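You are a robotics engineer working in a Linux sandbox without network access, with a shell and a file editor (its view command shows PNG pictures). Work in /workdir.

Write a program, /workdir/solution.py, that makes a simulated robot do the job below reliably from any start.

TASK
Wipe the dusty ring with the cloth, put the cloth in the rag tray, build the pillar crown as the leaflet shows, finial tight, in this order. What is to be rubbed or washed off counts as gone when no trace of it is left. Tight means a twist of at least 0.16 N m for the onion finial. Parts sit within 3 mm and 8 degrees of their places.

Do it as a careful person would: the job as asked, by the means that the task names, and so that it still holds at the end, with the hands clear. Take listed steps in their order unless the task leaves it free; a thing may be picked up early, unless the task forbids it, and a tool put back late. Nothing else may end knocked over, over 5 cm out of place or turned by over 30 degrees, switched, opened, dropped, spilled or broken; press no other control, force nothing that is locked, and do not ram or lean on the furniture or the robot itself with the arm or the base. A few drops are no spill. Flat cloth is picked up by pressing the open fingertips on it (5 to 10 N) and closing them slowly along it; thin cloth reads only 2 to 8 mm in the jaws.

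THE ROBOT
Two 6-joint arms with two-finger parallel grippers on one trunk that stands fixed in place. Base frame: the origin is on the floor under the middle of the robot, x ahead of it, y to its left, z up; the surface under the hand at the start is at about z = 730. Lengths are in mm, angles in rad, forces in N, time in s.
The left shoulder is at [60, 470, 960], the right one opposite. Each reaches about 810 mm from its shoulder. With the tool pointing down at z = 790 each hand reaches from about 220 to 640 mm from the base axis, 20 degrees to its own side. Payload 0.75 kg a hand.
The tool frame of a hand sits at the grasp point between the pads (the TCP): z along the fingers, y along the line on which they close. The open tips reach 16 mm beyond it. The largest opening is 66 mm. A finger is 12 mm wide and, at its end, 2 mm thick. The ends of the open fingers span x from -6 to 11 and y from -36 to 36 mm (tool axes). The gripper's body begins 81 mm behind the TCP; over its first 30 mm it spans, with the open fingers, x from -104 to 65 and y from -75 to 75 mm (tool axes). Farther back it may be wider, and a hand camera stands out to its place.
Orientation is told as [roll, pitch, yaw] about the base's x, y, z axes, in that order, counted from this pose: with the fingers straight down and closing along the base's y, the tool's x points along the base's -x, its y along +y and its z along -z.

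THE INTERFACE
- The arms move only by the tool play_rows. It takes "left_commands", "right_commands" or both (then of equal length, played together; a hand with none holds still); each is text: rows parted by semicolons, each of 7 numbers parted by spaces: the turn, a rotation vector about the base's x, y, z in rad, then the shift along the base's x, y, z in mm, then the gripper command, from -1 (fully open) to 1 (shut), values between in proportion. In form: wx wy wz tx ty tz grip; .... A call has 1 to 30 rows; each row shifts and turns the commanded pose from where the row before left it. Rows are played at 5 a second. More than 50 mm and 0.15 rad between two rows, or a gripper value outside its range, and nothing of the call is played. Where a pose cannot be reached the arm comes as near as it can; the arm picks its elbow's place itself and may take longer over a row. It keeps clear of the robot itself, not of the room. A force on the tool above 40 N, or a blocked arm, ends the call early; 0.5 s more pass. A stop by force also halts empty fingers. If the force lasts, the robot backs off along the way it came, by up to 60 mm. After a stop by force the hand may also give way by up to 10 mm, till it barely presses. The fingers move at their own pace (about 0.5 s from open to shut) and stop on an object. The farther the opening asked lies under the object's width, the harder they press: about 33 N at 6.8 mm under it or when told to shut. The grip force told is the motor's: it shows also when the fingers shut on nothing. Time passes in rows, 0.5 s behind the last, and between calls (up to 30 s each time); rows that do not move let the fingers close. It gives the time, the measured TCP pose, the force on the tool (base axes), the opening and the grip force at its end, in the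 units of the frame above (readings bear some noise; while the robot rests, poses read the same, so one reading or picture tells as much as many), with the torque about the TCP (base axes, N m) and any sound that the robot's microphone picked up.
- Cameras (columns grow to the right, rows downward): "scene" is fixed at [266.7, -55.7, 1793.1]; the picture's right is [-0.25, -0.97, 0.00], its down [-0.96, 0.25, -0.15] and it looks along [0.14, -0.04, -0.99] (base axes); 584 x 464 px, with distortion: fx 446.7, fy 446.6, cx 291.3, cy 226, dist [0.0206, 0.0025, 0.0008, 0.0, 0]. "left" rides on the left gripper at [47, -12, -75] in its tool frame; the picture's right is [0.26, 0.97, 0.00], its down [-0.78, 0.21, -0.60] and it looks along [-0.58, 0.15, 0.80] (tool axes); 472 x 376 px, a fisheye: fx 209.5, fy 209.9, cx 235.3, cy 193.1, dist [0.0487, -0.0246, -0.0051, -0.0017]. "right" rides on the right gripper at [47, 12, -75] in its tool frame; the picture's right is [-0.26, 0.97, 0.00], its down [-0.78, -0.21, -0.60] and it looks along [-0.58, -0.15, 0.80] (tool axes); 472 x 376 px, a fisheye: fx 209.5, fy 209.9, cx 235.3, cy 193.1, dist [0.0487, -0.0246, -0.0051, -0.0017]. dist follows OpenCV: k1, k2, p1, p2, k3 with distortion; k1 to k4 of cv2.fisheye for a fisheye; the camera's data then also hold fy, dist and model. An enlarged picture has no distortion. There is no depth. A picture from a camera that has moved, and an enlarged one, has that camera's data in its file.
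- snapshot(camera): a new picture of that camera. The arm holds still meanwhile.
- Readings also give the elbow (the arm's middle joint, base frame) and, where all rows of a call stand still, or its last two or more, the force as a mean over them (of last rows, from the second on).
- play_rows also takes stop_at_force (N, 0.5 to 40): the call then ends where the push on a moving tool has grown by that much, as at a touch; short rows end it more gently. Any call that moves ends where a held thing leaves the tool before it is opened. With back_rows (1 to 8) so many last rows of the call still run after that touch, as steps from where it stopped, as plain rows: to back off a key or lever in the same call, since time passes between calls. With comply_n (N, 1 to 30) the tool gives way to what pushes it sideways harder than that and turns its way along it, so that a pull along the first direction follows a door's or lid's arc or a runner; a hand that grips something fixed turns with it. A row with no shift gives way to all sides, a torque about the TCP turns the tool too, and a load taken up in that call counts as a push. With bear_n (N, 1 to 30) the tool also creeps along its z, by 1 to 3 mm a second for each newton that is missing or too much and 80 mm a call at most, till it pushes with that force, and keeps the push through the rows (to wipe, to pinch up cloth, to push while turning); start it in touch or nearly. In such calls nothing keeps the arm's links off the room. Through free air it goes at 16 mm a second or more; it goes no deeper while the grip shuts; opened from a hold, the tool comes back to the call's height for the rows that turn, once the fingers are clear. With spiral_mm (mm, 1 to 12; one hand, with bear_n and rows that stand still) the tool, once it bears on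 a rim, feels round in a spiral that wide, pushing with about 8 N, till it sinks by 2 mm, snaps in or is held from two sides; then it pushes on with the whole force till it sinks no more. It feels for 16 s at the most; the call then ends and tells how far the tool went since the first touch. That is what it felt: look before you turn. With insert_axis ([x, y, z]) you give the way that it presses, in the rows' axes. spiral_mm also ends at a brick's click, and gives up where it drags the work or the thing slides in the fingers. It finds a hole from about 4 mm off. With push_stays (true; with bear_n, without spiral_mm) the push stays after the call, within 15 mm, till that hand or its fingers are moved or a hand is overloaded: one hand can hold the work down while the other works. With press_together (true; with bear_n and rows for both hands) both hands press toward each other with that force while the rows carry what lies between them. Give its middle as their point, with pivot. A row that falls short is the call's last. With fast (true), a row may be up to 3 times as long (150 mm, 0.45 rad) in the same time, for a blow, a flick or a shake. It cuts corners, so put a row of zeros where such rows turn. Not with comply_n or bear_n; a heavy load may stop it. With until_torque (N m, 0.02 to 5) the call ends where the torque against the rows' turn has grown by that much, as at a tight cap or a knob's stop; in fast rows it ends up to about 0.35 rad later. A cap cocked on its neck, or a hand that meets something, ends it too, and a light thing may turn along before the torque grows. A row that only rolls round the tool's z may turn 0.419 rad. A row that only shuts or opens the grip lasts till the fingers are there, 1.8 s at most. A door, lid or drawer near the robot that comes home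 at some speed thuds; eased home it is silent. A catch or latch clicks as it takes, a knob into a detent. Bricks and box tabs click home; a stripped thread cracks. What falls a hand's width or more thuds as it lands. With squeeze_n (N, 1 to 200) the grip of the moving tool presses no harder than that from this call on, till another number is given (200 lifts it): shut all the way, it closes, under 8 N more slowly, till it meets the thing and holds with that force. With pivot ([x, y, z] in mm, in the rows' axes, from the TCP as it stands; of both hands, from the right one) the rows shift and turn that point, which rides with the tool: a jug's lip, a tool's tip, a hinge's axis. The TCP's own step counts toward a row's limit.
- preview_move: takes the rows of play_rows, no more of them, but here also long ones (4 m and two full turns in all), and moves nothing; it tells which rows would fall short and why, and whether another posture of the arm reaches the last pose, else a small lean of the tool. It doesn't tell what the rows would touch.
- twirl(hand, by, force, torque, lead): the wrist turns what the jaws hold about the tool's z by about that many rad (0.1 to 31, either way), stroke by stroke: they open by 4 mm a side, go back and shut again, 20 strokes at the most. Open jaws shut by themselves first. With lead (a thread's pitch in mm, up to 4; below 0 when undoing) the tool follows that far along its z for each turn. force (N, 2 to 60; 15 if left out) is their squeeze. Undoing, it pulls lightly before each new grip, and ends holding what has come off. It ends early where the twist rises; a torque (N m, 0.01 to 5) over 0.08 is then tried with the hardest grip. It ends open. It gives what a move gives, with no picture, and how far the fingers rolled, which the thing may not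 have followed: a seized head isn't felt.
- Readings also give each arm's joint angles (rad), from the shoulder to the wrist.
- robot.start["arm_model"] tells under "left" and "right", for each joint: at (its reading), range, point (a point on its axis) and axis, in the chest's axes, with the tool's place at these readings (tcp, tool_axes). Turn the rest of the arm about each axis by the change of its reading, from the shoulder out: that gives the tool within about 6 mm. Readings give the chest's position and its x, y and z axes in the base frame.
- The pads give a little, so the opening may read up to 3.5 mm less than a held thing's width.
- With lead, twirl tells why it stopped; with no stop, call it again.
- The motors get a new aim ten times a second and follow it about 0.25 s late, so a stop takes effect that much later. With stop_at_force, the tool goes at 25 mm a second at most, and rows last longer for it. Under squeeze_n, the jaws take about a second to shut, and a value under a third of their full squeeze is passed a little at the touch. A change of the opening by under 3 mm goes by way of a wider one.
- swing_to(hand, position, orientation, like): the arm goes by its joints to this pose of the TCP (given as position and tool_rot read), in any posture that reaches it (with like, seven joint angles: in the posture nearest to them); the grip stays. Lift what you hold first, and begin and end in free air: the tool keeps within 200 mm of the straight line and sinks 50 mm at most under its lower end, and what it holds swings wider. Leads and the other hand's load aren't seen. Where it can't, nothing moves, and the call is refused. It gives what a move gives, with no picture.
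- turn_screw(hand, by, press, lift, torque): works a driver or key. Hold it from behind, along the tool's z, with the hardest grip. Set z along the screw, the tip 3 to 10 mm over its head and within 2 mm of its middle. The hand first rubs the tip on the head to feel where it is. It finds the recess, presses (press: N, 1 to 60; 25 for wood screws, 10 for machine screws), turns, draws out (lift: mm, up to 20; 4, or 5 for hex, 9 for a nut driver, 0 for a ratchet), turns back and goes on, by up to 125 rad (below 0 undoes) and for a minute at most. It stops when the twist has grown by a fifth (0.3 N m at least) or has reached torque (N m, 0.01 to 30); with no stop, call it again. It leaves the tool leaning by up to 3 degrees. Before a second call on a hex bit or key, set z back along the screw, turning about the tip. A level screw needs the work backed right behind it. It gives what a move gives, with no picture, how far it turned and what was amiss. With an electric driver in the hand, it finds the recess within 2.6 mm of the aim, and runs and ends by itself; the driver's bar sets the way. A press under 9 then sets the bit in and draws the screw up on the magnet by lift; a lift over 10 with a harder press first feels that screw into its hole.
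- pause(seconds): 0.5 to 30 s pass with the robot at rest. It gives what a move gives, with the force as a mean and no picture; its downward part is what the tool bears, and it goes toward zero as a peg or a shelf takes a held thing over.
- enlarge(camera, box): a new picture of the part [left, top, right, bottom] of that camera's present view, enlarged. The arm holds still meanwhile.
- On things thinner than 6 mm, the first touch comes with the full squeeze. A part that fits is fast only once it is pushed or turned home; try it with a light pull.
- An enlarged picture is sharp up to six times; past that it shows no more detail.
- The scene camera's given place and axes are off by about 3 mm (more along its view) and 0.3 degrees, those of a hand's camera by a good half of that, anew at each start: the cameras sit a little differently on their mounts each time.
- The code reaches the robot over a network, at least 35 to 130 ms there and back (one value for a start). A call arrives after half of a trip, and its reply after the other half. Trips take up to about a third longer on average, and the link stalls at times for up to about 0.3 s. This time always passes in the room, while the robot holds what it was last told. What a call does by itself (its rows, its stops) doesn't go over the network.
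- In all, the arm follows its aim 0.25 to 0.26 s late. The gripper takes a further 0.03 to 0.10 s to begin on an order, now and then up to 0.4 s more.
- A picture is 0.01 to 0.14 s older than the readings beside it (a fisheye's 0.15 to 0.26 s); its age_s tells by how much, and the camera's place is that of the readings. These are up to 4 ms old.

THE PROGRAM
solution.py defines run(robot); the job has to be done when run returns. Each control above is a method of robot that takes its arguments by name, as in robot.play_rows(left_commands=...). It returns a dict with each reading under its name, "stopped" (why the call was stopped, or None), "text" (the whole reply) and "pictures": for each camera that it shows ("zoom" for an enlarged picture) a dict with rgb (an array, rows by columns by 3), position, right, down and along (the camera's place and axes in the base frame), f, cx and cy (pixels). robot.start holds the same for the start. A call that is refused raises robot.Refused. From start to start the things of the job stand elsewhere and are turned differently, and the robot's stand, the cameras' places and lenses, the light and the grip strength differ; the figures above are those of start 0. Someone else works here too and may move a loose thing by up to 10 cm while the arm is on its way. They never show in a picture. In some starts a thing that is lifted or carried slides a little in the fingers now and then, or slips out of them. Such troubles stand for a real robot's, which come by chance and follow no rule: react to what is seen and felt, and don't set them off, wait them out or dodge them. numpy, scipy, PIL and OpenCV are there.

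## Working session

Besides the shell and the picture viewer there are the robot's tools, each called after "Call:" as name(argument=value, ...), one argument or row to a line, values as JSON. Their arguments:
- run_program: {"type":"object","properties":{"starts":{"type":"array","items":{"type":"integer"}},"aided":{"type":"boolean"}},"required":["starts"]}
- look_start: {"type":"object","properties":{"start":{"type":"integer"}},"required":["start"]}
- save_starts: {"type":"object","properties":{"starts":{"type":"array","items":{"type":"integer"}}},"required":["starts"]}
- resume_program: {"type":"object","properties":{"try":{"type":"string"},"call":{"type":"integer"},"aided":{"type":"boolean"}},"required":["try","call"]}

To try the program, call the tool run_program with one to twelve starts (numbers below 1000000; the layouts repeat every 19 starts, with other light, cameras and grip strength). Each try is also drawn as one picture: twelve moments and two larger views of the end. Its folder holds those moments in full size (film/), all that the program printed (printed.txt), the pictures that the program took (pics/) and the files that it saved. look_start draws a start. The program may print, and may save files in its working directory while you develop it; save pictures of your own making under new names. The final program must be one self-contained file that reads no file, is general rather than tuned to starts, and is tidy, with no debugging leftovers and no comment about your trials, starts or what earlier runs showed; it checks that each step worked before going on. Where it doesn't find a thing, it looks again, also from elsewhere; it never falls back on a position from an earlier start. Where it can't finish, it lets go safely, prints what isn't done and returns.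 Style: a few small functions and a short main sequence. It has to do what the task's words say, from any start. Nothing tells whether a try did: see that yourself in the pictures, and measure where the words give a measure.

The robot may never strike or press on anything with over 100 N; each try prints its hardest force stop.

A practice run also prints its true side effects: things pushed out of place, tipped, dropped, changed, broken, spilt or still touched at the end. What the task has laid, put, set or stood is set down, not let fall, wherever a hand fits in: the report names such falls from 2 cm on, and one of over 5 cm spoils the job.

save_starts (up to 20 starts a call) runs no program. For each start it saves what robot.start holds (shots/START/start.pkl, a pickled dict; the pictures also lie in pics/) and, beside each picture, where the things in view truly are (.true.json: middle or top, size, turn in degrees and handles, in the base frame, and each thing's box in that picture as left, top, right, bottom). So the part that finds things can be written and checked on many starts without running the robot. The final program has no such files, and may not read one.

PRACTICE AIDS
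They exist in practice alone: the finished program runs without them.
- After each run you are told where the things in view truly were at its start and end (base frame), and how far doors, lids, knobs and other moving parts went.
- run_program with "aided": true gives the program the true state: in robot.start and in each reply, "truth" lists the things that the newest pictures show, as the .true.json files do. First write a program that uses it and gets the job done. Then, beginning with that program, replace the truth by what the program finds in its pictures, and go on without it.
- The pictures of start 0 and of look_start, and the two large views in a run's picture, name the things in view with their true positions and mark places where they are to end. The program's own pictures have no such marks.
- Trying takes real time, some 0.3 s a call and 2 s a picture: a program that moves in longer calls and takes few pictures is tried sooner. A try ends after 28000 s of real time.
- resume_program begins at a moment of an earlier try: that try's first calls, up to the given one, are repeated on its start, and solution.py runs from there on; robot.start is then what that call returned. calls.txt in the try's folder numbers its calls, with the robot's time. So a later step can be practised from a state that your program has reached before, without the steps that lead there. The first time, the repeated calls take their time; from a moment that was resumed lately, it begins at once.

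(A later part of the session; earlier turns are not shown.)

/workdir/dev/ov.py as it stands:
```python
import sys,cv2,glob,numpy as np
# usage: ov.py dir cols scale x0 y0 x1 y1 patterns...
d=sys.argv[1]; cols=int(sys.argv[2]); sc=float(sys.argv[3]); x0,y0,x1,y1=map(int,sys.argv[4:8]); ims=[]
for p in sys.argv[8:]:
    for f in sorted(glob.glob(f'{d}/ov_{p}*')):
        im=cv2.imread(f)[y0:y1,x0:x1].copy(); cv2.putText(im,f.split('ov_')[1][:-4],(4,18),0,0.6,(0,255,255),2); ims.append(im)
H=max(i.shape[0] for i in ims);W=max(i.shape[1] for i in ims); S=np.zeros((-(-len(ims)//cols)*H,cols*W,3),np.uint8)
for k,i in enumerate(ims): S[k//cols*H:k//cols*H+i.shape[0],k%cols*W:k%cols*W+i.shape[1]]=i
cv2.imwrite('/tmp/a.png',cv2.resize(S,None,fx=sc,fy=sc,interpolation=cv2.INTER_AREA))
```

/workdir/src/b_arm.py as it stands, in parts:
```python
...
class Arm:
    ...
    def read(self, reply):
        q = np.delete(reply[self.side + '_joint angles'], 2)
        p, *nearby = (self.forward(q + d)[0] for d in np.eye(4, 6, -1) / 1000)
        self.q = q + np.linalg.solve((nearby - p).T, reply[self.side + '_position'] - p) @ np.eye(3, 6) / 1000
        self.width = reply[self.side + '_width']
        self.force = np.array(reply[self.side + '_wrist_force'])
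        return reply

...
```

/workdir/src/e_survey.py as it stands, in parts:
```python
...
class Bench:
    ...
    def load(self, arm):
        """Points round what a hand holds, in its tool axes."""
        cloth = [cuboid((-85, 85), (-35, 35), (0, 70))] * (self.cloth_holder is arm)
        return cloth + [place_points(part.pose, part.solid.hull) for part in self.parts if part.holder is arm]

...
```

```bash
cd /workdir && cut -c1-175 runs/033_start4/log.txt | sed -n '4,400p' | grep -v "^.\{11\} *move" | head -150
```

```text
  40    82 slide_plate 680
  40    82 fit dusty ring
  40    82   pick dusty ring cost 1.9 left tilt 44 az -130
  43   106     fit r30h24 q-0.26 [457.1 278.4 737.2] moved [15.3 14.7 -3.8] lean [-0.4 -0.9] vs true [-48.9  41.2  -4.8] tilt 0
  43   106     TROUBLE the dusty ring is not where it was
  43   106   TROUBLE the dusty ring is not where it was
  43   106 recover
  48   124   survey
  60   126 fit dusty ring
  60   126   pick dusty ring cost 2.0 left tilt 41 az 60
  63   145     fit r30h24 q0.52 [514.3 233.8 741.5] moved [-0.7 -1.4 -0.1] lean [-0.5 -0.2] vs true [ 8.2 -3.3 -0.5] tilt 0
  65   148     fit r30h24 q0.46 [514.  233.5 742. ] moved [-0.3 -0.2  0.5] lean [-0.4 -0. ] vs true [ 7.9 -3.5  0. ] tilt 0
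  66   148      zoom q0.25 [513.7 233.8 741.8] moved [-0.3  0.2 -0.2] lean [ 0.2 -0.1] vs true [ 7.8 -3.3 -0.2] tilt 0
  70   154     fit r30h24 q0.28 [513.8 234.2 769.4] moved [-1.8 -1.3  0.4] lean [1.  0.9] vs true [ 8.  -3.6  0.4] tilt 0
  71   154      zoom q0.12 [513.4 233.9 769.1] moved [-0.3 -0.3 -0.2] lean [1.4 2.5] vs true [ 7.7 -3.5  0.1] tilt 0
  71   154   thread dusty ring
  73   160     fit r30h24 q0.32 [513.6  76.7 909.6] moved [-1.2 -0.6 -0.8] lean [1.4 0.7] vs true [11.9 -3.2 -0.4] tilt 3
  74   160      zoom q0.20 [512.7  76.9 910. ] moved [-0.9  0.2  0.4] lean [2.1 0.6] vs true [11.1 -3.   0. ] tilt 3
  74   160     fit r12h149 q0.26 [515.7  77.  741.2] moved [ 1.2 -1.  -0.8] lean [0. 0.] vs true [12.8 -3.  -0.3] tilt 0
  75   160      zoom q0.35 [515.4  77.  742.3] moved [-0.3  0.   1.1] lean [0. 0.] vs true [12.5 -3.   0.8] tilt 0
  79   170     press 5 {} went [ 1.3 -1.1 -2.5] F [-6.5  6.1 10.7] w 58.6 []
  80   180     press 6 {'spiral_mm': 4} went [ -3.5   0.1 -84.7] F [ 3.9 -3.3  4.8] w 58.6 ['the left tool went since the first touch: [-2.1, 0.1, -84.4]']
  81   183     press 11 {} went [  0.9  -0.3 -18.6] F [-14.6  20.   19.5] w 58.6 []
  82   185     press 7 {} went [ 0.  -0.1  0.1] F [-6.3  8.3 14.5] w 58.6 []
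  82   185     seat -0.7442524687060086
  84   188 fit first band
  84   188   pick first band cost 5.1 left tilt 41 az -140
  87   200     fit r18h16 q0.50 [411.5 132.1 743.4] moved [ 1.  -1.2  0.7] lean [-0.3  0.5] vs true [11.5 -3.8  1.4] tilt 0
  89   202     fit r18h16 q0.48 [411.4 131.9 743.4] moved [-0.1 -0.2 -0. ] lean [-0.1  0.6] vs true [11.4 -4.   1.4] tilt 0
  90   202      zoom q0.46 [411.8 132.2 744. ] moved [0.4 0.3 0.6] lean [0.6 0.6] vs true [11.9 -3.8  2. ] tilt 0
  94   208     fit r18h16 q0.42 [411.3 131.7 769.5] moved [ 0.5 -0.9 -1.2] lean [1.7 0.4] vs true [10.5 -4.3  0.5] tilt 2
  95   208      zoom q0.45 [412.4 132.9 770.1] moved [1.1 1.2 0.5] lean [ 1.6 -0.6] vs true [11.6 -3.2  1.1] tilt 2
  95   208   thread first band
  98   218     fit r18h16 q0.37 [516.8  76.6 909.3] moved [ 1.2 -0.1 -1.5] lean [-0.6  0. ] vs true [12.7 -3.4  0.3] tilt 0
  99   218      zoom q0.40 [514.8  76.6 910.2] moved [-2.  -0.   0.9] lean [-0.5  0.2] vs true [10.7 -3.4  1.2] tilt 0
  99   218     fit r30h149 q0.25 [516.2  76.6 741.7] moved [ 0.4 -0.4 -0.3] lean [ 0.1 -0.2] vs true [12.3 -2.7  0.2] tilt 0
 100   218      zoom q0.36 [515.1  76.7 743.5] moved [-1.1  0.1  1.8] lean [ 0.1 -0.3] vs true [11.2 -2.8  2. ] tilt 0
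 104   227     press 5 {} went [ -0.5  -0.7 -27.4] F [ 1.7 -3.8  5.6] w 34.9 []
 106   233     press 7 {} went [ 0.9 -1.  -8.1] F [-10.1   8.9  14.3] w 34.9 []
 106   233     seat -0.9789972544360808
 108   236 fit globe
 108   236   pick globe cost 1.8 left tilt 45 az 69
 110   242     fit r28h44 q0.33 [335.  137.  745.3] moved [-2.2 -5.   2.4] lean [ 0.9 -0.2] vs true [ 8.3 -8.1  3.3] tilt 0
 112   244     fit r28h44 q0.31 [335.1 137.4 744.7] moved [ 0.1  0.4 -0.6] lean [ 0.8 -0.2] vs true [ 8.4 -7.6  2.7] tilt 0
 113   244      zoom q0.33 [335.8 139.  742.8] moved [ 0.7  1.6 -1.9] lean [0.3 0.5] vs true [ 8.9 -5.8  0.8] tilt 0
 117   250     fit r28h44 q0.40 [335.1 136.7 769.9] moved [-3.  -5.9  0.8] lean [1.8 3.7] vs true [ 8.8 -6.9  1.8] tilt 0
 118   250      zoom q0.31 [334.1 136.1 770.3] moved [-1.  -0.6  0.5] lean [3.3 3.7] vs true [ 8.4 -7.5  2.2] tilt 0
 118   250   thread globe
 120   255     fit r28h44 q0.41 [518.6  78.8 909.8] moved [ 0.  -0.2 -1. ] lean [-5.5 -0.5] vs true [10.4 -3.4  0.7] tilt 5
 121   255      zoom q0.38 [517.2  78.3 910.4] moved [-1.4 -0.5  0.5] lean [-4.6  0.6] vs true [ 9.4 -3.5  1.3] tilt 5
 121   255     fit r30h149 q0.30 [518.4  76.4 739.5] moved [ 2.3 -0.2 -2.5] lean [0. 0.] vs true [14.5 -2.6 -2. ] tilt 0
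 122   255      zoom q0.41 [514.7  76.7 743.7] moved [-3.7  0.4  4.2] lean [ 0.  -0.4] vs true [10.7 -2.7  2.2] tilt 0
 126   265     press 5 {} went [ 0.5 -0.2 -7. ] F [ 2.8 -4.6  9. ] w 53.0 []
 127   268     STOP stopped in row 9 (left hand): it sank and bears again, or is held from two sides; the commanded pose is now the measured one
 127   268     press 6 {'spiral_mm': 4} went [ -1.5   0.4 -18.6] F [-5.2  7.  -0.4] w 53.0 ['the left tool went since the first touch: [-1.5, 0.1, -18.7]']
 128   271     press 11 {} went [  0.4  -1.5 -18.4] F [-0.2 -2.2  6.4] w 52.8 []
 130   275     press 7 {} went [  0.7  -0.4 -13.2] F [-3.7  0.9  9.9] w 52.8 []
 130   275     seat -0.7408343057015827
 132   279 fit second band
 132   279   pick second band cost 1.8 left tilt 45 az 60
 134   283     fit r18h16 q0.44 [568.4 297.  743. ] moved [-1.  -1.7  0.6] lean [-0.2 -0.1] vs true [ 7.4 -5.1  1. ] tilt 0
 136   286     fit r18h16 q0.43 [568.6 297.7 741.7] moved [ 0.2  0.7 -1.2] lean [-0.1  0.1] vs true [ 7.6 -4.3 -0.3] tilt 0
 137   286      zoom q0.41 [567.6 297.1 742.5] moved [-1.  -0.6  0.7] lean [ 0.4 -0.2] vs true [ 6.6 -5.   0.5] tilt 0
 141   291     fit r18h16 q0.33 [565.9 300.6 768. ] moved [-0.7  0.7 -1. ] lean [ 0.8 -1.1] vs true [ 8.  -3.5 -0. ] tilt 1
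 142   291      zoom q0.41 [565.3 299.4 768.4] moved [-0.6 -1.2  0.4] lean [ 1.2 -0.8] vs true [ 7.5 -4.7  0.4] tilt 1
 142   291   thread second band
 144   296     fit r18h16 q0.38 [519.5  75.7 910.3] moved [-0.3  0.  -0.9] lean [0.4 0.8] vs true [10.6 -3.2  0.3] tilt 1
 145   296      zoom q0.43 [518.2  75.4 911. ] moved [-1.3 -0.3  0.7] lean [-0.3  0.6] vs true [ 9.2 -3.5  1. ] tilt 1
 145   296     fit r30h149 q0.32 [519.1  73.7 741.6] moved [ 0.7 -2.6 -0.4] lean [ 0.  -0.1] vs true [12.1 -3.4  0.1] tilt 0
 146   296      zoom q0.30 [518.   73.9 743.5] moved [-1.1  0.1  1.9] lean [ 0.1 -0.3] vs true [11.2 -3.5  2. ] tilt 0
 150   306     press 5 {} went [ 0.9 -0.6 -7.9] F [-1.2 -1.3  9.1] w 34.9 []
 151   311     STOP stopped in row 9 (left hand): it sank and bears again, or is held from two sides; the commanded pose is now the measured one
 151   311     press 6 {'spiral_mm': 4} went [ -2.1   0.7 -10. ] F [-5.8  7.6 -0.5] w 34.9 ['the left tool went since the first touch: [-2.0, 0.6, -10.3]']
 152   313     press 11 {} went [ 2.3 -2.2 -1.9] F [-4.8  2.2 14.2] w 34.9 []
 154   317     press 7 {} went [-0.1 -0.2 -7.6] F [-3.1  1.3 10.3] w 34.9 []
 154   317     seat 0.019371889731814917
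 156   320 fit bright ring
 156   320   flip bright ring
 156   320     present bright ring 30
 156   320       pick bright ring cost 2.1 left tilt 45 az 99
 158   326         fit r25h24 q0.46 [354.9 313.1 741.8] moved [-2.5 -3.2  0.1] lean [ 0.7 -0.1] vs true [ 8.1 -4.9 -0.2] tilt 0
 160   329         fit r25h24 q0.44 [355.4 312.2 742.7] moved [ 0.5 -0.9  0.8] lean [0.5 0.1] vs true [ 8.5 -5.8  0.7] tilt 0
 161   329          zoom q0.31 [355.2 311.9 742.8] moved [-0.2 -0.2  0.1] lean [ 0.3 -0. ] vs true [ 8.3 -6.1  0.8] tilt 0
 165   334         fit r25h24 q0.26 [353.9 312.3 771.2] moved [-0.6 -2.2 -0.2] lean [0.4 1.3] vs true [ 7.9 -5.5  1.2] tilt 0
 166   334          zoom q0.25 [353.8 312.  771.2] moved [-0.1 -0.3  0. ] lean [0.5 1.5] vs true [ 7.9 -5.7  1.2] tilt 0
 170   350       fit r25h24 q0.34 [391.2 -15.6 936.1] moved [ 0.6  1.6 -2.1] lean [-13.   43.4] vs true [10.5 -1.5 -0.2] tilt 127
 175   359     fit r25h24 q0.23 [387.8   2.1 922.4] moved [-1.3 -0.1  2.6] lean [ 12.3 -43.6] vs true [11.4 -3.   0.7] tilt 127
 176   359      zoom q0.15 [387.6   1.8 922.9] moved [-0.2 -0.3  0.5] lean [ 11.6 -43.7] vs true [11.1 -3.4  1.2] tilt 127
 176   359     set_down bright ring [318.1  76.3   0. ]
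 179   377       fit r25h24 q0.36 [316.9  76.1 766. ] moved [ 0.3 -3.  -0.9] lean [-0.1  0.5] vs true [ 8.9 -3.8 -0. ] tilt 179
 180   377        zoom q0.16 [316.7  76.6 766.1] moved [-0.2  0.5  0.2] lean [-0.2  0.3] vs true [ 8.7 -3.4  0.1] tilt 179
 182   382       press 3 {} went [ 1.3  2.2 -5.5] F [-2.1 -1.2  8.4] w 48.9 []
 184   385   pick bright ring cost 1.8 left tilt 45 az -160
 189   403     fit r25h24 q0.47 [319.8  76.1 741.4] moved [ 1.7 -0.2 -0.6] lean [0.3 0.1] vs true [ 9.8 -5.8 -0.6] tilt 180
 191   406     fit r25h24 q0.43 [320.8  76.1 742.1] moved [ 1.  -0.1  0.7] lean [0.1 0.2] vs true [10.8 -5.9  0.1] tilt 180
 192   406      zoom q0.27 [321.3  76.1 742.7] moved [0.5 0.  0.6] lean [ 0.3 -0. ] vs true [11.4 -5.9  0.7] tilt 180
 196   411     fit r25h24 q0.34 [319.4  79.4 770.7] moved [ 1.9 -0.2  0.7] lean [2.2 0.5] vs true [10.9 -5.5  1.7] tilt 180
 197   411      zoom q0.17 [320.6  79.5 770.9] moved [1.2 0.2 0.2] lean [0.9 0. ] vs true [11.8 -5.4  1.9] tilt 180
 197   411   thread bright ring
 200   423     fit r25h24 q0.23 [518.1  72.6 908.3] moved [-2.1 -0.  -1.4] lean [0.2 0.2] vs true [12.1 -3.3  0.3] tilt 179
 201   423      zoom q0.18 [517.5  72.5 908.8] moved [-0.6 -0.1  0.5] lean [0.1 0.4] vs true [11.5 -3.4  0.8] tilt 179
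 201   423     fit r30h149 q0.33 [522.4  69.9 741.6] moved [ 3.3 -3.9 -0.4] lean [ 0.1 -0. ] vs true [10.5 -3.2  0.1] tilt 0
 202   423      zoom q0.35 [521.6  69.6 745.1] moved [-0.8 -0.2  3.5] lean [0.1 0. ] vs true [ 9.7 -3.3  3.6] tilt 0
 206   432     press 5 {} went [  1.6   0.5 -11. ] F [ 0.5 -2.4  9.9] w 48.9 []
 207   436     STOP stopped in row 9 (left hand): it sank and bears again, or is held from two sides; the commanded pose is now the measured one
 207   436     press 6 {'spiral_mm': 4} went [ -0.2   0.5 -21. ] F [-4.4  5.4  1.4] w 48.9 ['the left tool went since the first touch: [0.0, 0.2, -20.8]']
 208   438     press 11 {} went [ 2.9 -2.3 -0.5] F [-5.   1.1 13.7] w 48.9 []
 209   441     press 7 {} went [-0.4 -0.1 -0.9] F [-5.2  1.8 11.7] w 48.9 []
 209   441     seat -2.9284337578737905
 211   444 screw finial
 211   444   slide_plate 525
 214   454     fit r30h149 q0.19 [525.6  67.3 741.8] moved [ 3.2 -2.5 -0.2] lean [ 0.3 -0.1] vs true [11.  -2.8  0.3] tilt 0
 214   454     TROUBLE the pillar is not where it was
 214   454   TROUBLE the pillar is not where it was
 214   454 recover
 219   473   survey
 227   476 screw finial
 227   476   slide_plate 525
 230   491     fit r30h149 q0.25 [526.   66.6 742.4] moved [-1.5  0.6  0.4] lean [ 0.1 -0.1] vs true [11.1 -3.6  0.9] tilt 0
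 237   508     fit r30h149 q0.23 [434.5 112.4 743.5] moved [1.1 0.2 1.5] lean [-0.  -0.1] vs true [10.5 -4.8  2. ] tilt 0
 237   508   relay finial 0
 237   508     pick finial cost 1.0 right tilt 36 az 69
 240   530       fit r26h67 q0.33 [ 573.8 -116.5  744.1] moved [-2.   0.9  1.8] lean [ 0.4 -1. ] vs true [11.  -4.1  2.6] tilt 0
 242   532       fit r26h67 q0.37 [ 573.8 -116.9  744.3] moved [-0.  -0.4  0.1] lean [ 0.1 -0.8] vs true [10.8 -4.4  2.8] tilt 0
 243   532        zoom q0.45 [ 573.9 -116.7  744.5] moved [0.1 0.2 0.2] lean [-0.6 -0.6] vs true [10.5 -4.   3. ] tilt 0
 247   540       fit r26h67 q0.36 [ 571.1 -116.   769. ] moved [-2.3 -5.  -1.4] lean [-0.2  0.4] vs true [10.9 -3.8  1.5] tilt 0
 248   540        zoom q0.38 [ 570.9 -115.5  769.3] moved [-0.1  0.5  0.3] lean [0.1 0.3] vs true [11.  -3.3  1.8] tilt 0
 248   540     set_down finial [293.1  76.3   0. ]
 250   544       fit r26h67 q0.35 [295.5  75.8 771.4] moved [ 1.3 -4.1 -0.8] lean [ 0.2 -0.4] vs true [ 9.6 -2.4 -0.1] tilt 1
 251   544        zoom q0.36 [295.3  75.8 771.9] moved [-0.2 -0.   0.4] lean [ 0.7 -2.2] vs true [ 9.7 -3.5  0.3] tilt 1
 253   550       press 3 {} went [ 0.5  1.9 -4.8] F [ -6.5 -13.8   6. ] w 40.2 []
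 255   554   pick finial cost 0.1 left tilt 0 az -40
 258   568     fit r26h67 q0.43 [295.7  75.6 744. ] moved [ 2.6 -0.7  2. ] lean [-0.4  0.2] vs true [11.5 -6.3  2.5] tilt 0
 260   570     fit r26h67 q0.43 [295.6  75.8 744. ] moved [-0.1  0.2  0. ] lean [-0.7  0.3] vs true [11.2 -6.   2.5] tilt 0
 261   570      zoom q0.45 [296.2  75.9 743. ] moved [ 0.6  0.1 -1. ] lean [-1.4  0.6] vs true [11.4 -5.7  1.5] tilt 0
 263   576     TROUBLE the fingers did not close on the finial
 263   576   TROUBLE the fingers did not close on the finial
 263   576 recover
 268   590   survey
 275   592 screw finial
 275   592   slide_plate 525
 275   592   pick finial cost 0.0 left tilt 1 az -40
 278   605     fit r26h67 q0.45 [296.1  75.5 743.5] moved [ 1.8 -3.   2.2] lean [0.2 1. ] vs true [11.2 -5.9  2. ] tilt 0
 280   607     fit r26h67 q0.42 [296.6  75.5 744.1] moved [0.5 0.  0.6] lean [-0.4  1. ] vs true [11.3 -5.9  2.6] tilt 0
 281   607      zoom q0.44 [297.2  76.1 743.2] moved [ 0.6  0.6 -0.9] lean [-1.4  0.8] vs true [11.4 -5.5  1.7] tilt 0
 285   614     fit r26h67 q0.35 [294.5  77.2 770.5] moved [-3.7  4.2  1.4] lean [-2.4  1.8] vs true [11.1 -5.7  3. ] tilt 1
 286   614      zoom q0.43 [294.8  77.7 770.6] moved [0.3 0.4 0.1] lean [-2.5  1.2] vs true [11.4 -5.6  3.1] tilt 1
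 288   619   fit r26h67 q0.39 [478.   90.5 907.6] moved [-4.6  2.3 -1.2] lean [-0.6  0.3] vs true [11.6 -2.4  1.1] tilt 3
 289   619    zoom q0.42 [478.1  90.7 908. ] moved [0.1 0.2 0.4] lean [-0.4  0.1] vs true [11.9 -2.2  1.5] tilt 3
 289   619   fit r30h149 q0.44 [435.4 114.5 737.7] moved [ 0.4  0.5 -4.3] lean [0. 0.] vs true [11.5 -2.5 -3.8] tilt 0
```

View /workdir/runs/033_start4/film.png

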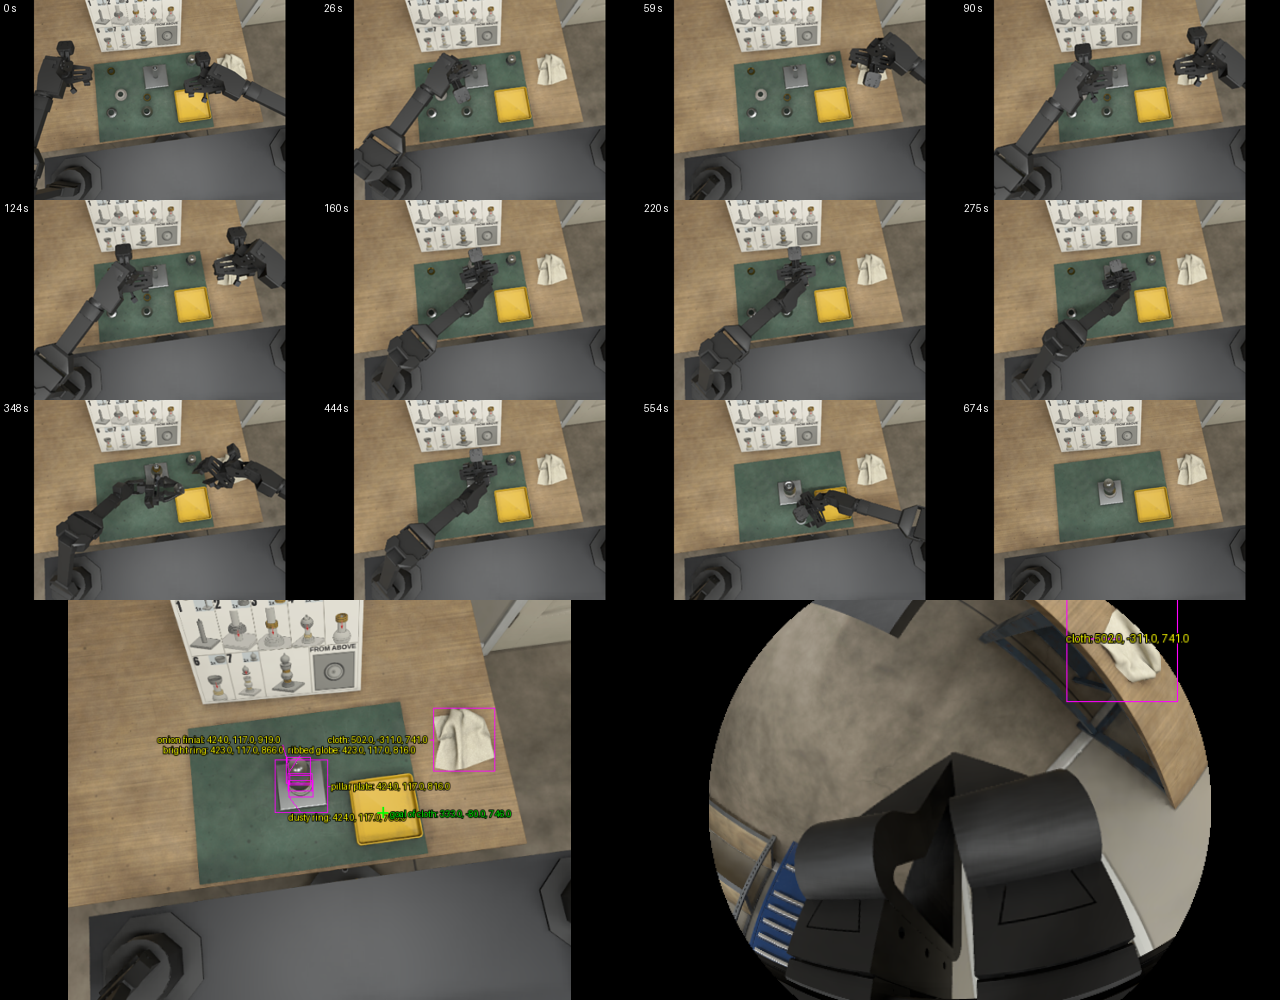

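```bash
cd /workdir && tail -17 runs/033_start4/log.txt | cut -c1-420; tail -14 runs/033_start14/log.txt | cut -c1-420; grep -n "TROUBLE" runs/033_start14/log.txt runs/033_start3/log.txt | cut -c1-150
```

```text
 284   614     move l [295.4  75.5 809.1] err [-2.2  1.5 -4.3] calls 1 F [  0.1   0.3 -10.9] w 38.1
 285   614     fit r26h67 q0.35 [294.5  77.2 770.5] moved [-3.7  4.2  1.4] lean [-2.4  1.8] vs true [11.1 -5.7  3. ] tilt 1
 286   614      zoom q0.43 [294.8  77.7 770.6] moved [0.3 0.4 0.1] lean [-2.5  1.2] vs true [11.4 -5.6  3.1] tilt 1
 288   619   fit r26h67 q0.39 [478.   90.5 907.6] moved [-4.6  2.3 -1.2] lean [-0.6  0.3] vs true [11.6 -2.4  1.1] tilt 3
 289   619    zoom q0.42 [478.1  90.7 908. ] moved [0.1 0.2 0.4] lean [-0.4  0.1] vs true [11.9 -2.2  1.5] tilt 3
 289   619   fit r30h149 q0.44 [435.4 114.5 737.7] moved [ 0.4  0.5 -4.3] lean [0. 0.] vs true [11.5 -2.5 -3.8] tilt 0
 290   619    zoom q0.45 [435.4 114.8 740.7] moved [-0.1  0.3  3. ] lean [0.1 0. ] vs true [11.5 -2.2 -0.8] tilt 0
 291   624   move l [435.5 113.4 942.2] err [ 0.  -2.  -2.4] calls 1 F [ 17.  -15.1  -1.2] w 38.1
 292   626   move l [435.5 113.4 935.2] err [0.5 0.4 0.2] calls 1 F [ 19.4 -18.2   0.8] w 38.1
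 293   627   move l [435.5 113.4 928.2] err [0.8 0.1 0.4] calls 1 F [ 5.8 -4.6  4.9] w 38.1
 294   630   press 5 {} went [-0.  -1.1 -6.5] F [-1.5  1.7  4.3] w 38.0 []
 294   630   height 146.91937224038384
 296   660   STOP the arm has no room for the strokes
 296   660   {'hand': 'left', 'by': 12, 'torque': 0.22, 'lead': 1.25} ['t: 660.2', 'left_position: [419.8, 115.5, 917.8]', 'left_tool_rot: [0.047, 0.002, 2.475]', 'left_wrist_force: [-6.8, 9.5, 0.3]', 'left_ft_torque: [-0.49, -0.25, 0.04]', 'left_width: 37.8', 'left_finger_force: 15.4', 'left_joint angles: [0.759, 0.564, 0.0, 1.223, 0.049, 1.347, -3.061]', 'left_elbow: [213.1, 322.7, 1181.6]', 'fingers rolled: 3.019'
 296   660   height 144.24483000178634
 299   664   move l [431.7 111.2 979.4] err [-0.2 -0.6  4.4] calls 1 F [-1.8  0.6 -9.5] w 65.9
 301   674 end; real 727 s
 220   484   fit r26h67 q0.33 [443.8 103.6 909.2] moved [ 2.2  4.6 -0.7] lean [1.  0.6] vs true [-4.6 -0.1  1.7] tilt 3
 221   484    zoom q0.41 [444.  103.2 909.1] moved [ 0.2 -0.4 -0.1] lean [0.7 0.7] vs true [-4.6 -0.4  1.6] tilt 3
 221   484   fit r30h149 q0.46 [469.9 142.7 741.7] moved [ 1.1 -1.  -0.3] lean [ 0. -0.] vs true [-4.1 -0.3  0.2] tilt 0
 222   484    zoom q0.50 [469.6 142.7 742.5] moved [-0.2 -0.   0.8] lean [-0.  0.] vs true [-4.4 -0.3  1. ] tilt 0
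 223   488   move l [468.6 142.1 944.8] err [ 1.8 -0.9 -1.9] calls 1 F [ 17.6 -15.4   1.1] w 39.4
 224   490   move l [468.6 142.1 937.8] err [-0.1  0.5 -0.4] calls 1 F [ 21.8 -17.2   1.6] w 39.4
 225   492   move l [468.6 142.1 930.8] err [ 0.4  0.9 -0.3] calls 1 F [ 6.8 -5.   4.9] w 39.4
 226   494   press 5 {} went [ 0.1  0.2 -3. ] F [ 7.1 -5.7 10.4] w 39.4 []
 226   494   height 149.69918466898582
 228   533   STOP the force on the tool changed by as much as was asked; the commanded pose is now the measured one
 228   533   {'hand': 'left', 'by': 12, 'torque': 0.22, 'lead': 1.25} ['t: 532.9', 'left_position: [471.0, 144.9, 959.4]', 'left_tool_rot: [-0.082, 0.002, 2.524]', 'left_wrist_force: [-5.5, 4.5, -3.9]', 'left_ft_torque: [-0.02, -0.05, -0.01]', 'left_width: 65.9', 'left_finger_force: 0.0', 'left_joint angles: [0.7, 0.63, 0.0, 0.969, -0.082, 1.546, -3.058]', 'left_elbow: [230.7, 325.7, 1167.4]', 'stopped: the force on 
 228   533   height 183.4399111185228
 231   536   move l [ 464.7  144.  1020.4] err [-1.6 -1.7  9.2] calls 1 F [-20.   18.2 -10.1] w 65.9
 233   547 end; real 584 s
runs/033_start3/log.txt:56:  96   213     TROUBLE the first band does not go on
runs/033_start3/log.txt:57:  96   213   TROUBLE the first band does not go on
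runs/033_start3/log.txt:103: 149   327     TROUBLE the globe sticks on the pillar
runs/033_start3/log.txt:104: 149   327   TROUBLE the globe sticks on the pillar
runs/033_start3/log.txt:111: 170   371     TROUBLE the globe has shifted in the fingers
runs/033_start3/log.txt:112: 170   371   TROUBLE the globe has shifted in the fingers
runs/033_start3/log.txt:118: 190   413     TROUBLE the globe has shifted in the fingers
runs/033_start3/log.txt:119: 190   413   TROUBLE the globe has shifted in the fingers
runs/033_start3/log.txt:125: 210   454     TROUBLE the globe has shifted in the fingers
runs/033_start3/log.txt:126: 210   454   TROUBLE the globe has shifted in the fingers
runs/033_start3/log.txt:133: 231   497     TROUBLE the globe has shifted in the fingers
runs/033_start3/log.txt:134: 231   497   TROUBLE the globe has shifted in the fingers
```

```bash
cd /workdir && cut -c1-170 runs/033_start3/log.txt | grep -v "^.\{11\} *move" | sed -n '/fit globe/,$p' | head -60
```

```text
 127   279 fit globe
 127   279   pick globe cost 1.8 left tilt 42 az 11
 129   284     fit r28h44 q0.37 [579.5 172.8 744.5] moved [-2.4 -0.2  2.7] lean [-1.1  0.5] vs true [1.1 1.  2.5] tilt 0
 131   286     fit r28h44 q0.39 [578.9 172.6 744.6] moved [-0.6 -0.2  0.1] lean [-1.5  0.4] vs true [0.3 0.8 2.6] tilt 0
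 132   286      zoom q0.48 [578.8 173.  744.8] moved [-0.1  0.4  0.2] lean [-1.3 -0.6] vs true [0.3 0.8 2.8] tilt 0
 136   293     fit r28h44 q0.33 [580.2 176.4 766.1] moved [-1.6  0.  -2.5] lean [-3.9 -1.7] vs true [0.7 1.7 1. ] tilt 1
 137   293      zoom q0.34 [578.  176.  766.9] moved [-2.1 -0.4  0.9] lean [-0.3 -0.9] vs true [-0.1  1.6  1.9] tilt 1
 137   293   thread globe
 139   299     fit r28h44 q0.45 [544.1 -21.5 910.3] moved [-4.8  5.3 -0.1] lean [ 4.9 -5.4] vs true [1.  1.4 2.2] tilt 1
 140   299      zoom q0.40 [543.9 -21.2 910.7] moved [-0.3  0.3  0.3] lean [ 5.3 -5.2] vs true [0.9 1.8 2.5] tilt 1
 140   299     fit r30h149 q0.36 [546.2 -29.7 739.8] moved [ 1.2 -4.4 -2.2] lean [0.1 0.1] vs true [ 4.3 -1.7 -1.7] tilt 0
 141   299      zoom q0.45 [544.2 -27.4 744.6] moved [-2.   2.3  4.8] lean [-0.1  0.1] vs true [2.1 0.7 3.1] tilt 0
 145   309     press 5 {} went [ 1.3 -1.4 -9.4] F [-4.2  2.5  8.5] w 53.0 []
 146   319     STOP stopped in row 9 (left hand): it sank and bears again, or is held from two sides; the commanded pose is now the measured one
 146   319     press 6 {'spiral_mm': 4} went [  1.5  -2.2 -13. ] F [-6.7  6.4 -0.9] w 53.0 ['the left tool went since the first touch: [1.5, -2.3, -12.9]']
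 147   322     press 11 {} went [ 2.4 -2.8 -1.8] F [-5.1  4.5 11.9] w 52.8 []
 149   327     press 7 {} went [-0.5  0.5  0.1] F [-0.1 -1.6 11.1] w 48.3 []
 149   327     seat 49.550276337899845
 149   327     TROUBLE the globe sticks on the pillar
 149   327   TROUBLE the globe sticks on the pillar
 149   327 recover
 153   341   survey
 168   357 fit globe
 168   357   thread globe
 170   371     fit r28h44 q-0.07 [549.8 -35.2 911.4] moved [-2.2  3.3  3.3] lean [  6.5 -11.2] vs true [  4.3  -4.5 -20.2] tilt 39
 170   371     TROUBLE the globe has shifted in the fingers
 170   371   TROUBLE the globe has shifted in the fingers
 170   371 recover
 173   382   survey
 188   397 fit globe
 188   397   thread globe
 190   413     fit r28h44 q-0.09 [548.4 -35.8 912.9] moved [-2.8  3.8  3.6] lean [ 5.6 -9.6] vs true [  3.6  -3.5 -19.5] tilt 39
 190   413     TROUBLE the globe has shifted in the fingers
 190   413   TROUBLE the globe has shifted in the fingers
 190   413 recover
 193   425   survey
 208   440 fit globe
 208   440   thread globe
 210   454     fit r28h44 q-0.10 [549.9 -35.1 911.1] moved [-1.   1.9  3.3] lean [ 5.9 -9.9] vs true [  5.2  -5.9 -19.3] tilt 39
 210   454     TROUBLE the globe has shifted in the fingers
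 210   454   TROUBLE the globe has shifted in the fingers
 210   454 recover
 214   467   survey
 229   482 fit globe
 229   482   thread globe
 231   497     fit r28h44 q-0.09 [551.9 -38.2 910.8] moved [-1.4  1.6  1.5] lean [ 3.3 -5.3] vs true [  4.1  -4.2 -21.3] tilt 39
 231   497     TROUBLE the globe has shifted in the fingers
 231   497   TROUBLE the globe has shifted in the fingers
 231   497 end; real 583 s
```

```bash
cd /workdir && cat > /tmp/t.py <<'E'
exec(open('dev/load.py').read())
for d in ['033_start4','033_start14']:
  st,log=pickle.load(open(f'runs/{d}/rec.pkl','rb'))
  for i,(n,k,o) in enumerate(log):
    if n=='twirl':
        print('\n'.join(l for l in log[i-2][2]['text'].split('\n') if not l.startswith(('right','chest')))); print('--')
        print('\n'.join(l for l in o['text'].split('\n') if not l.startswith(('right','chest'))))
        for j in (i-1,i+1): print([t for t in log[j][2]['truth'] if 'finial' in t['name'] or 'plate' in t['name']])
        print('=====')
E
python3 /tmp/t.py; cut -c1-170 runs/033_start3/log.txt | sed -n '43,57p'; python3 dev/ov.py runs/033_start3 3 0.55 0 0 1200 950 132_Z 137_Z 140_Z
```

```text
t: 629.5
left_position: [422.3, 114.4, 920.7]
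left_tool_rot: [-0.065, 0.0, -0.482]
left_wrist_force: [-1.5, 1.7, 4.3]
left_mean force: [6.16, -5.02, 9.14]
left_ft_torque: [-0.12, -0.37, 0.03]
left_width: 38.0
left_finger_force: 26.5
left_joint angles: [0.752, 0.564, 0.0, 1.213, 0.065, 1.349, 0.255]
left_elbow: [213.7, 325.6, 1183.3]
left joints allow a turn about the tool's z of: [3.316, -2.793]
--
t: 660.2
left_position: [419.8, 115.5, 917.8]
left_tool_rot: [0.047, 0.002, 2.475]
left_wrist_force: [-6.8, 9.5, 0.3]
left_ft_torque: [-0.49, -0.25, 0.04]
left_width: 37.8
left_finger_force: 15.4
left_joint angles: [0.759, 0.564, 0.0, 1.223, 0.049, 1.347, -3.061]
left_elbow: [213.1, 322.7, 1181.6]
fingers rolled: 3.019
strokes: 5
stopped: the arm has no room for the strokes
[{'name': 'pillar plate', 'centre': [424.0, 117.0, 816.0], 'size': [120.0, 120.0, 149.0], 'yaw': -91.0, 'tilt': 0, 'foot_top_z': [742.0, 891.0]}, {'name': 'onion finial', 'centre': [424.0, 117.0, 920.0], 'size': [53.0, 53.0, 67.0], 'yaw': 40.0, 'tilt': 0, 'foot_top_z': [886.0, 953.0]}]
[{'name': 'pillar plate', 'centre': [424.0, 117.0, 816.0], 'size': [120.0, 120.0, 149.0], 'yaw': -91.0, 'tilt': 0, 'foot_top_z': [742.0, 891.0]}, {'name': 'onion finial', 'centre': [424.0, 117.0, 919.0], 'size': [53.0, 53.0, 67.0], 'yaw': -125.0, 'tilt': 0, 'foot_top_z': [886.0, 953.0]}]
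=====
t: 493.9
left_position: [475.3, 143.0, 925.6]
left_tool_rot: [0.035, 0.059, -2.119]
left_wrist_force: [7.1, -5.7, 10.4]
left_mean force: [5.33, -3.79, 8.64]
left_ft_torque: [0.21, 0.45, 0.0]
left_width: 39.4
left_finger_force: 32.6
left_joint angles: [0.691, 0.637, 0.0, 1.072, -0.065, 1.408, -1.419]
left_elbow: [235.8, 325.9, 1165.1]
left joints allow a turn about the tool's z of: [1.571, -4.363]
--
t: 532.9
left_position: [471.0, 144.9, 959.4]
left_tool_rot: [-0.082, 0.002, 2.524]
left_wrist_force: [-5.5, 4.5, -3.9]
left_ft_torque: [-0.02, -0.05, -0.01]
left_width: 65.9
left_finger_force: 0.0
left_joint angles: [0.7, 0.63, 0.0, 0.969, -0.082, 1.546, -3.058]
left_elbow: [230.7, 325.7, 1167.4]
stopped: the force on the tool changed by as much as was asked; the commanded pose is now the measured one
fingers rolled: 1.065
strokes: 2
[{'name': 'pillar plate', 'centre': [474.0, 143.0, 816.0], 'size': [120.0, 120.0, 149.0], 'yaw': 82.0, 'tilt': 0, 'foot_top_z': [742.0, 891.0]}, {'name': 'onion finial', 'centre': [475.0, 144.0, 924.0], 'size': [53.0, 53.0, 67.0], 'yaw': 89.0, 'tilt': 3, 'foot_top_z': [889.0, 960.0]}]
[{'name': 'pillar plate', 'centre': [474.0, 144.0, 816.0], 'size': [120.0, 120.0, 149.0], 'yaw': 82.0, 'tilt': 0, 'foot_top_z': [742.0, 891.0]}, {'name': 'onion finial', 'centre': [474.0, 144.0, 920.0], 'size': [53.0, 53.0, 67.0], 'yaw': 30.0, 'tilt': 0, 'foot_top_z': [886.0, 953.0]}]
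=====
  86   187      zoom q0.40 [444.3 133.4 768.6] moved [-1.  -0.6  0.4] lean [-0.1 -0.5] vs true [-0.7  0.4  1.6] tilt 0
  86   187   thread first band
  88   193     fit r18h16 q0.39 [538.8 -21.7 912.7] moved [-0.4 -0.1 -1.1] lean [ 0.5 -0.1] vs true [1.9 1.3 1.7] tilt 0
  89   193      zoom q0.35 [538.  -20.9 912.8] moved [-0.8  0.8  0.1] lean [ 1.6 -0.5] vs true [1.2 2.  1.8] tilt 0
  89   193     fit r30h149 q0.27 [540.2 -21.9 741.7] moved [ 2.8 -1.6 -0.3] lean [0.1 0.1] vs true [4.2 0.2 0.2] tilt 0
  90   193      zoom q0.29 [538.6 -21.5 743.9] moved [-1.6  0.4  2.2] lean [0.2 0.2] vs true [2.9 0.8 2.4] tilt 0
  91   197     move l [533.4 -18.9 917.5] err [-1.1  0.7 -2.7] calls 1 F [-3.9  4.8  3.7] w 35.0
  92   198     move l [533.4 -18.9 910.5] err [-0.6  0.8 -3.3] calls 1 F [-10.7  12.9   3.1] w 35.0
  93   200     move l [533.4 -18.9 903.5] err [ 1.8 -1.3  5.1] calls 1 F [ 1.5 -2.3  4.9] w 35.0
  94   202     press 5 {} went [ 1.3 -1.5 -8.4] F [ 1.6 -4.3  9.6] w 35.0 []
  95   211     STOP stopped in row 9 (left hand): it sank and bears again, or is held from two sides; the commanded pose is now the measured one
  95   211     press 6 {'spiral_mm': 4} went [ 3.   0.5 -5.8] F [ 3.5 -4.4  0.5] w 34.9 ['the left tool went since the first touch: [3.1, 0.5, -5.5]']
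  96   213     press 11 {} went [ 2.9 -2.6  0. ] F [-1.2 -0.3 13.8] w 34.9 []
  96   213     TROUBLE the first band does not go on
  96   213   TROUBLE the first band does not go on
```

View /tmp/a.png

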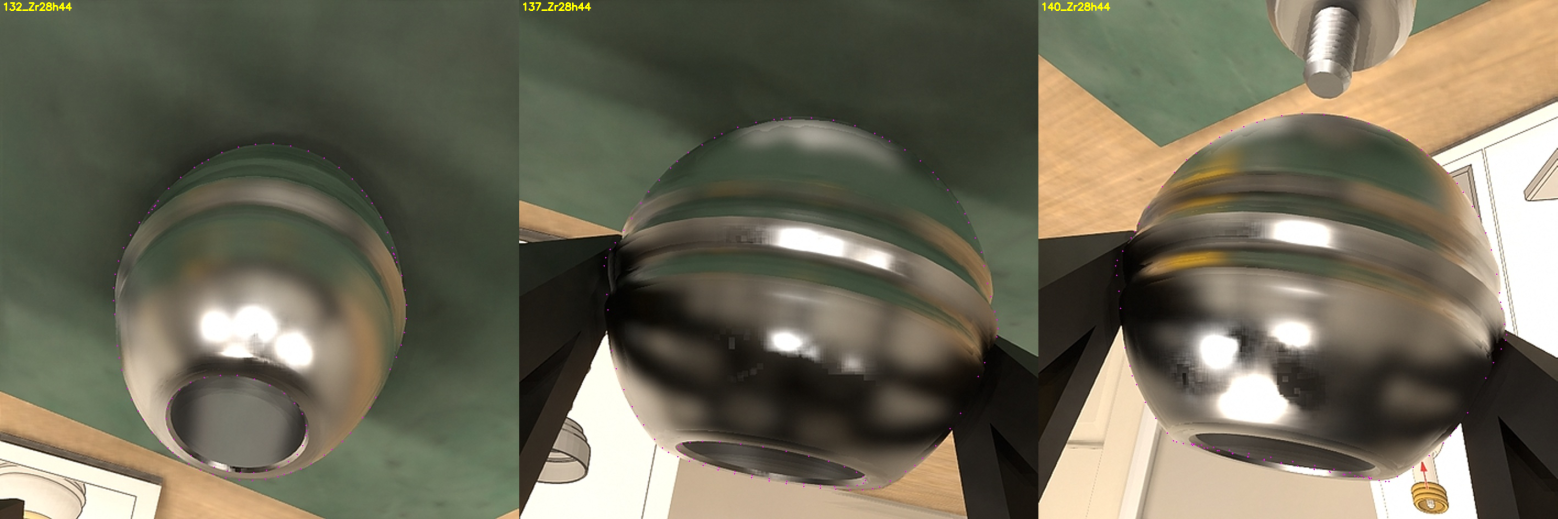

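```bash
cd /workdir && cut -c12-150 runs/033_start14/log.txt | awk '/thread/{p=1} /seat/{print; p=0} p' | grep -v " fit r" | sed 's/calls 1//; s/  */ /g'
```

```text
 thread dusty ring
 zoom q0.12 [466.7 148.2 909.2] moved [-0.4 -0.1 -0. ] lean [-0. 0.9] vs true [-7.3 -1.6 0.2] tilt 2
 zoom q0.40 [465.3 142.7 743.4] moved [-1.7 -1.1 2. ] lean [-0. -0.] vs true [-7.7 -1.3 1.9] tilt 0
 move l [462.3 140. 896. ] err [-0.8 -0.7 -1. ] F [ 2.9 -3.4 5.7] w 58.9
 move l [462.3 140. 889. ] err [ 0.6 -0.2 -0.1] F [-0.5 -1. 4.1] w 58.9
 move l [462.3 140. 882. ] err [-0.3 -0.3 0.1] F [ 0.6 -3.6 4.6] w 58.9
 press 5 {} went [ 0.4 0.2 -27.6] F [ 1.8 -2.5 5.3] w 58.9 []
 move l [462.4 139.8 784. ] err [-0.4 1.2 -0.5] F [-10.1 10.9 5.9] w 58.9
 press 7 {} went [ 0.9 -1.2 -9. ] F [-12. 12.4 12.5] w 58.9 []
 seat -1.4509896334700443
 thread first band
 zoom q0.30 [464.6 143. 909.4] moved [-1.9 -1.1 0.6] lean [-0.3 0.4] vs true [-9.4 -2.9 1.4] tilt 1
 zoom q0.43 [466.7 143.1 743. ] moved [-1. -0.8 1.9] lean [-0.1 -0.1] vs true [-6.4 -1. 1.5] tilt 0
 move l [464.4 141.2 916.6] err [ 0. 0.3 -0.2] F [ 0.5 -3.2 4.8] w 35.2
 move l [464.4 141.2 909.6] err [ 0.2 0.6 -0.7] F [ 1.5 -3.1 4.5] w 35.2
 move l [464.4 141.2 902.6] err [0.5 0.2 0.6] F [ 1. -2.4 4.4] w 35.2
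 press 5 {} went [-1.2 -2.5 -5.2] F [-2.3 -1.8 9.3] w 35.2 []
 press 6 {'spiral_mm': 4} went [ -2.5 1.3 -82.9] F [ 2.4 -4.2 4.8] w 35.2 ['the left tool went since the first touch: [-1.9, 1.0, -82
 press 11 {} went [ 0.3 -0.3 -16.9] F [-8.6 7.3 15.7] w 35.2 []
 press 7 {} went [ 0.1 -0.1 0.1] F [-5.5 3.6 11.8] w 35.2 []
 seat -0.17500537394539606
 thread globe
 zoom q0.34 [467.4 146. 907.3] moved [ 0.1 -0.2 0. ] lean [-0.9 -0.2] vs true [-4.9 0.9 1.3] tilt 1
 zoom q0.42 [469.6 143.8 744.5] moved [1.7 0.6 2.4] lean [-0.3 0.2] vs true [-3.8 0. 3. ] tilt 0
 move l [470.4 147.5 929.2] err [ 0.6 -0.7 0.1] F [-17.6 6.7 -0.5] w 52.0
 move l [470.4 147.5 922.2] err [-1.2 -0.2 1.8] F [ 2.8 -1.4 4.6] w 52.0
 move l [470.4 147.5 915.2] err [ 0.6 0. -0.1] F [1.6 0.2 4.3] w 52.0
 press 5 {} went [-0.2 -0.1 -7.3] F [3.3 0.9 8.7] w 52.0 []
 press 6 {'spiral_mm': 4} went [ -1. 1. -82.5] F [1.6 2.4 7. ] w 51.9 ['the left tool went since the first touch: [-0.6, 0.9, -82.3]
 press 11 {} went [ 0.6 -0.4 -0.5] F [-6.3 7.2 14.7] w 52.0 []
 press 7 {} went [-0.2 -0.1 0.1] F [-5.9 4.8 11.2] w 52.0 []
 seat -2.1177878389959233
 thread second band
 zoom q0.34 [468.1 142.4 911. ] moved [ 0. -0.1 -0.1] lean [-0.4 -0.1] vs true [-5.9 -0.6 -0. ] tilt 2
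 zoom q0.32 [468.9 145.7 744.4] moved [ 0.1 -0. 0.3] lean [-0.1 -0.1] vs true [-5.2 2.6 2.9] tilt 0
 move l [470.6 152.1 918.5] err [ 0.7 0.2 -0.1] F [ 3. -0.7 5.5] w 35.2
 move l [470.6 152.1 911.5] err [-0.4 0.4 -0.1] F [ 2.7 -1.2 4.6] w 35.2
 move l [470.6 152.1 904.5] err [-1. 1. -0.5] F [2.8 0.7 4.7] w 35.2
 press 5 {} went [ -0.3 -2.7 -16.2] F [ 4.7 -3.8 6.2] w 35.2 []
 move l [469.3 150.4 868.5] err [ 0.1 -0.3 0.7] F [ 5.3 -2.6 6. ] w 35.2
 press 7 {} went [ 0.4 -0. -11.1] F [-9.2 4.8 12.1] w 35.2 []
 seat -2.340666733547323
 thread bright ring
 zoom q0.13 [468. 146.2 907.7] moved [ 0.2 0.3 -0.3] lean [-0.3 -0.3] vs true [-5.1 0.2 0.7] tilt 179
 zoom q0.40 [469.6 144.8 744.5] moved [0.8 1.2 2.1] lean [-0.2 0. ] vs true [-4.6 1.9 3. ] tilt 0
 move l [470.5 148.8 926.6] err [0.1 0.2 1.1] F [-1.5 1.1 4.4] w 49.0
 move l [470.5 148.8 919.6] err [-0.1 -0.6 -1.3] F [ 4.5 -0.6 5. ] w 49.0
 move l [470.5 148.8 912.6] err [ 0.2 -0.6 1.6] F [ 1.9 -0.6 4.9] w 49.0
 press 5 {} went [ -0.7 -0.3 -23.3] F [ 3.4 -2. 5.3] w 49.0 []
 press 7 {} went [ 0.4 -0.7 -8.4] F [ 1.2 1.9 11.8] w 49.0 []
 seat -2.1049145067318022
```

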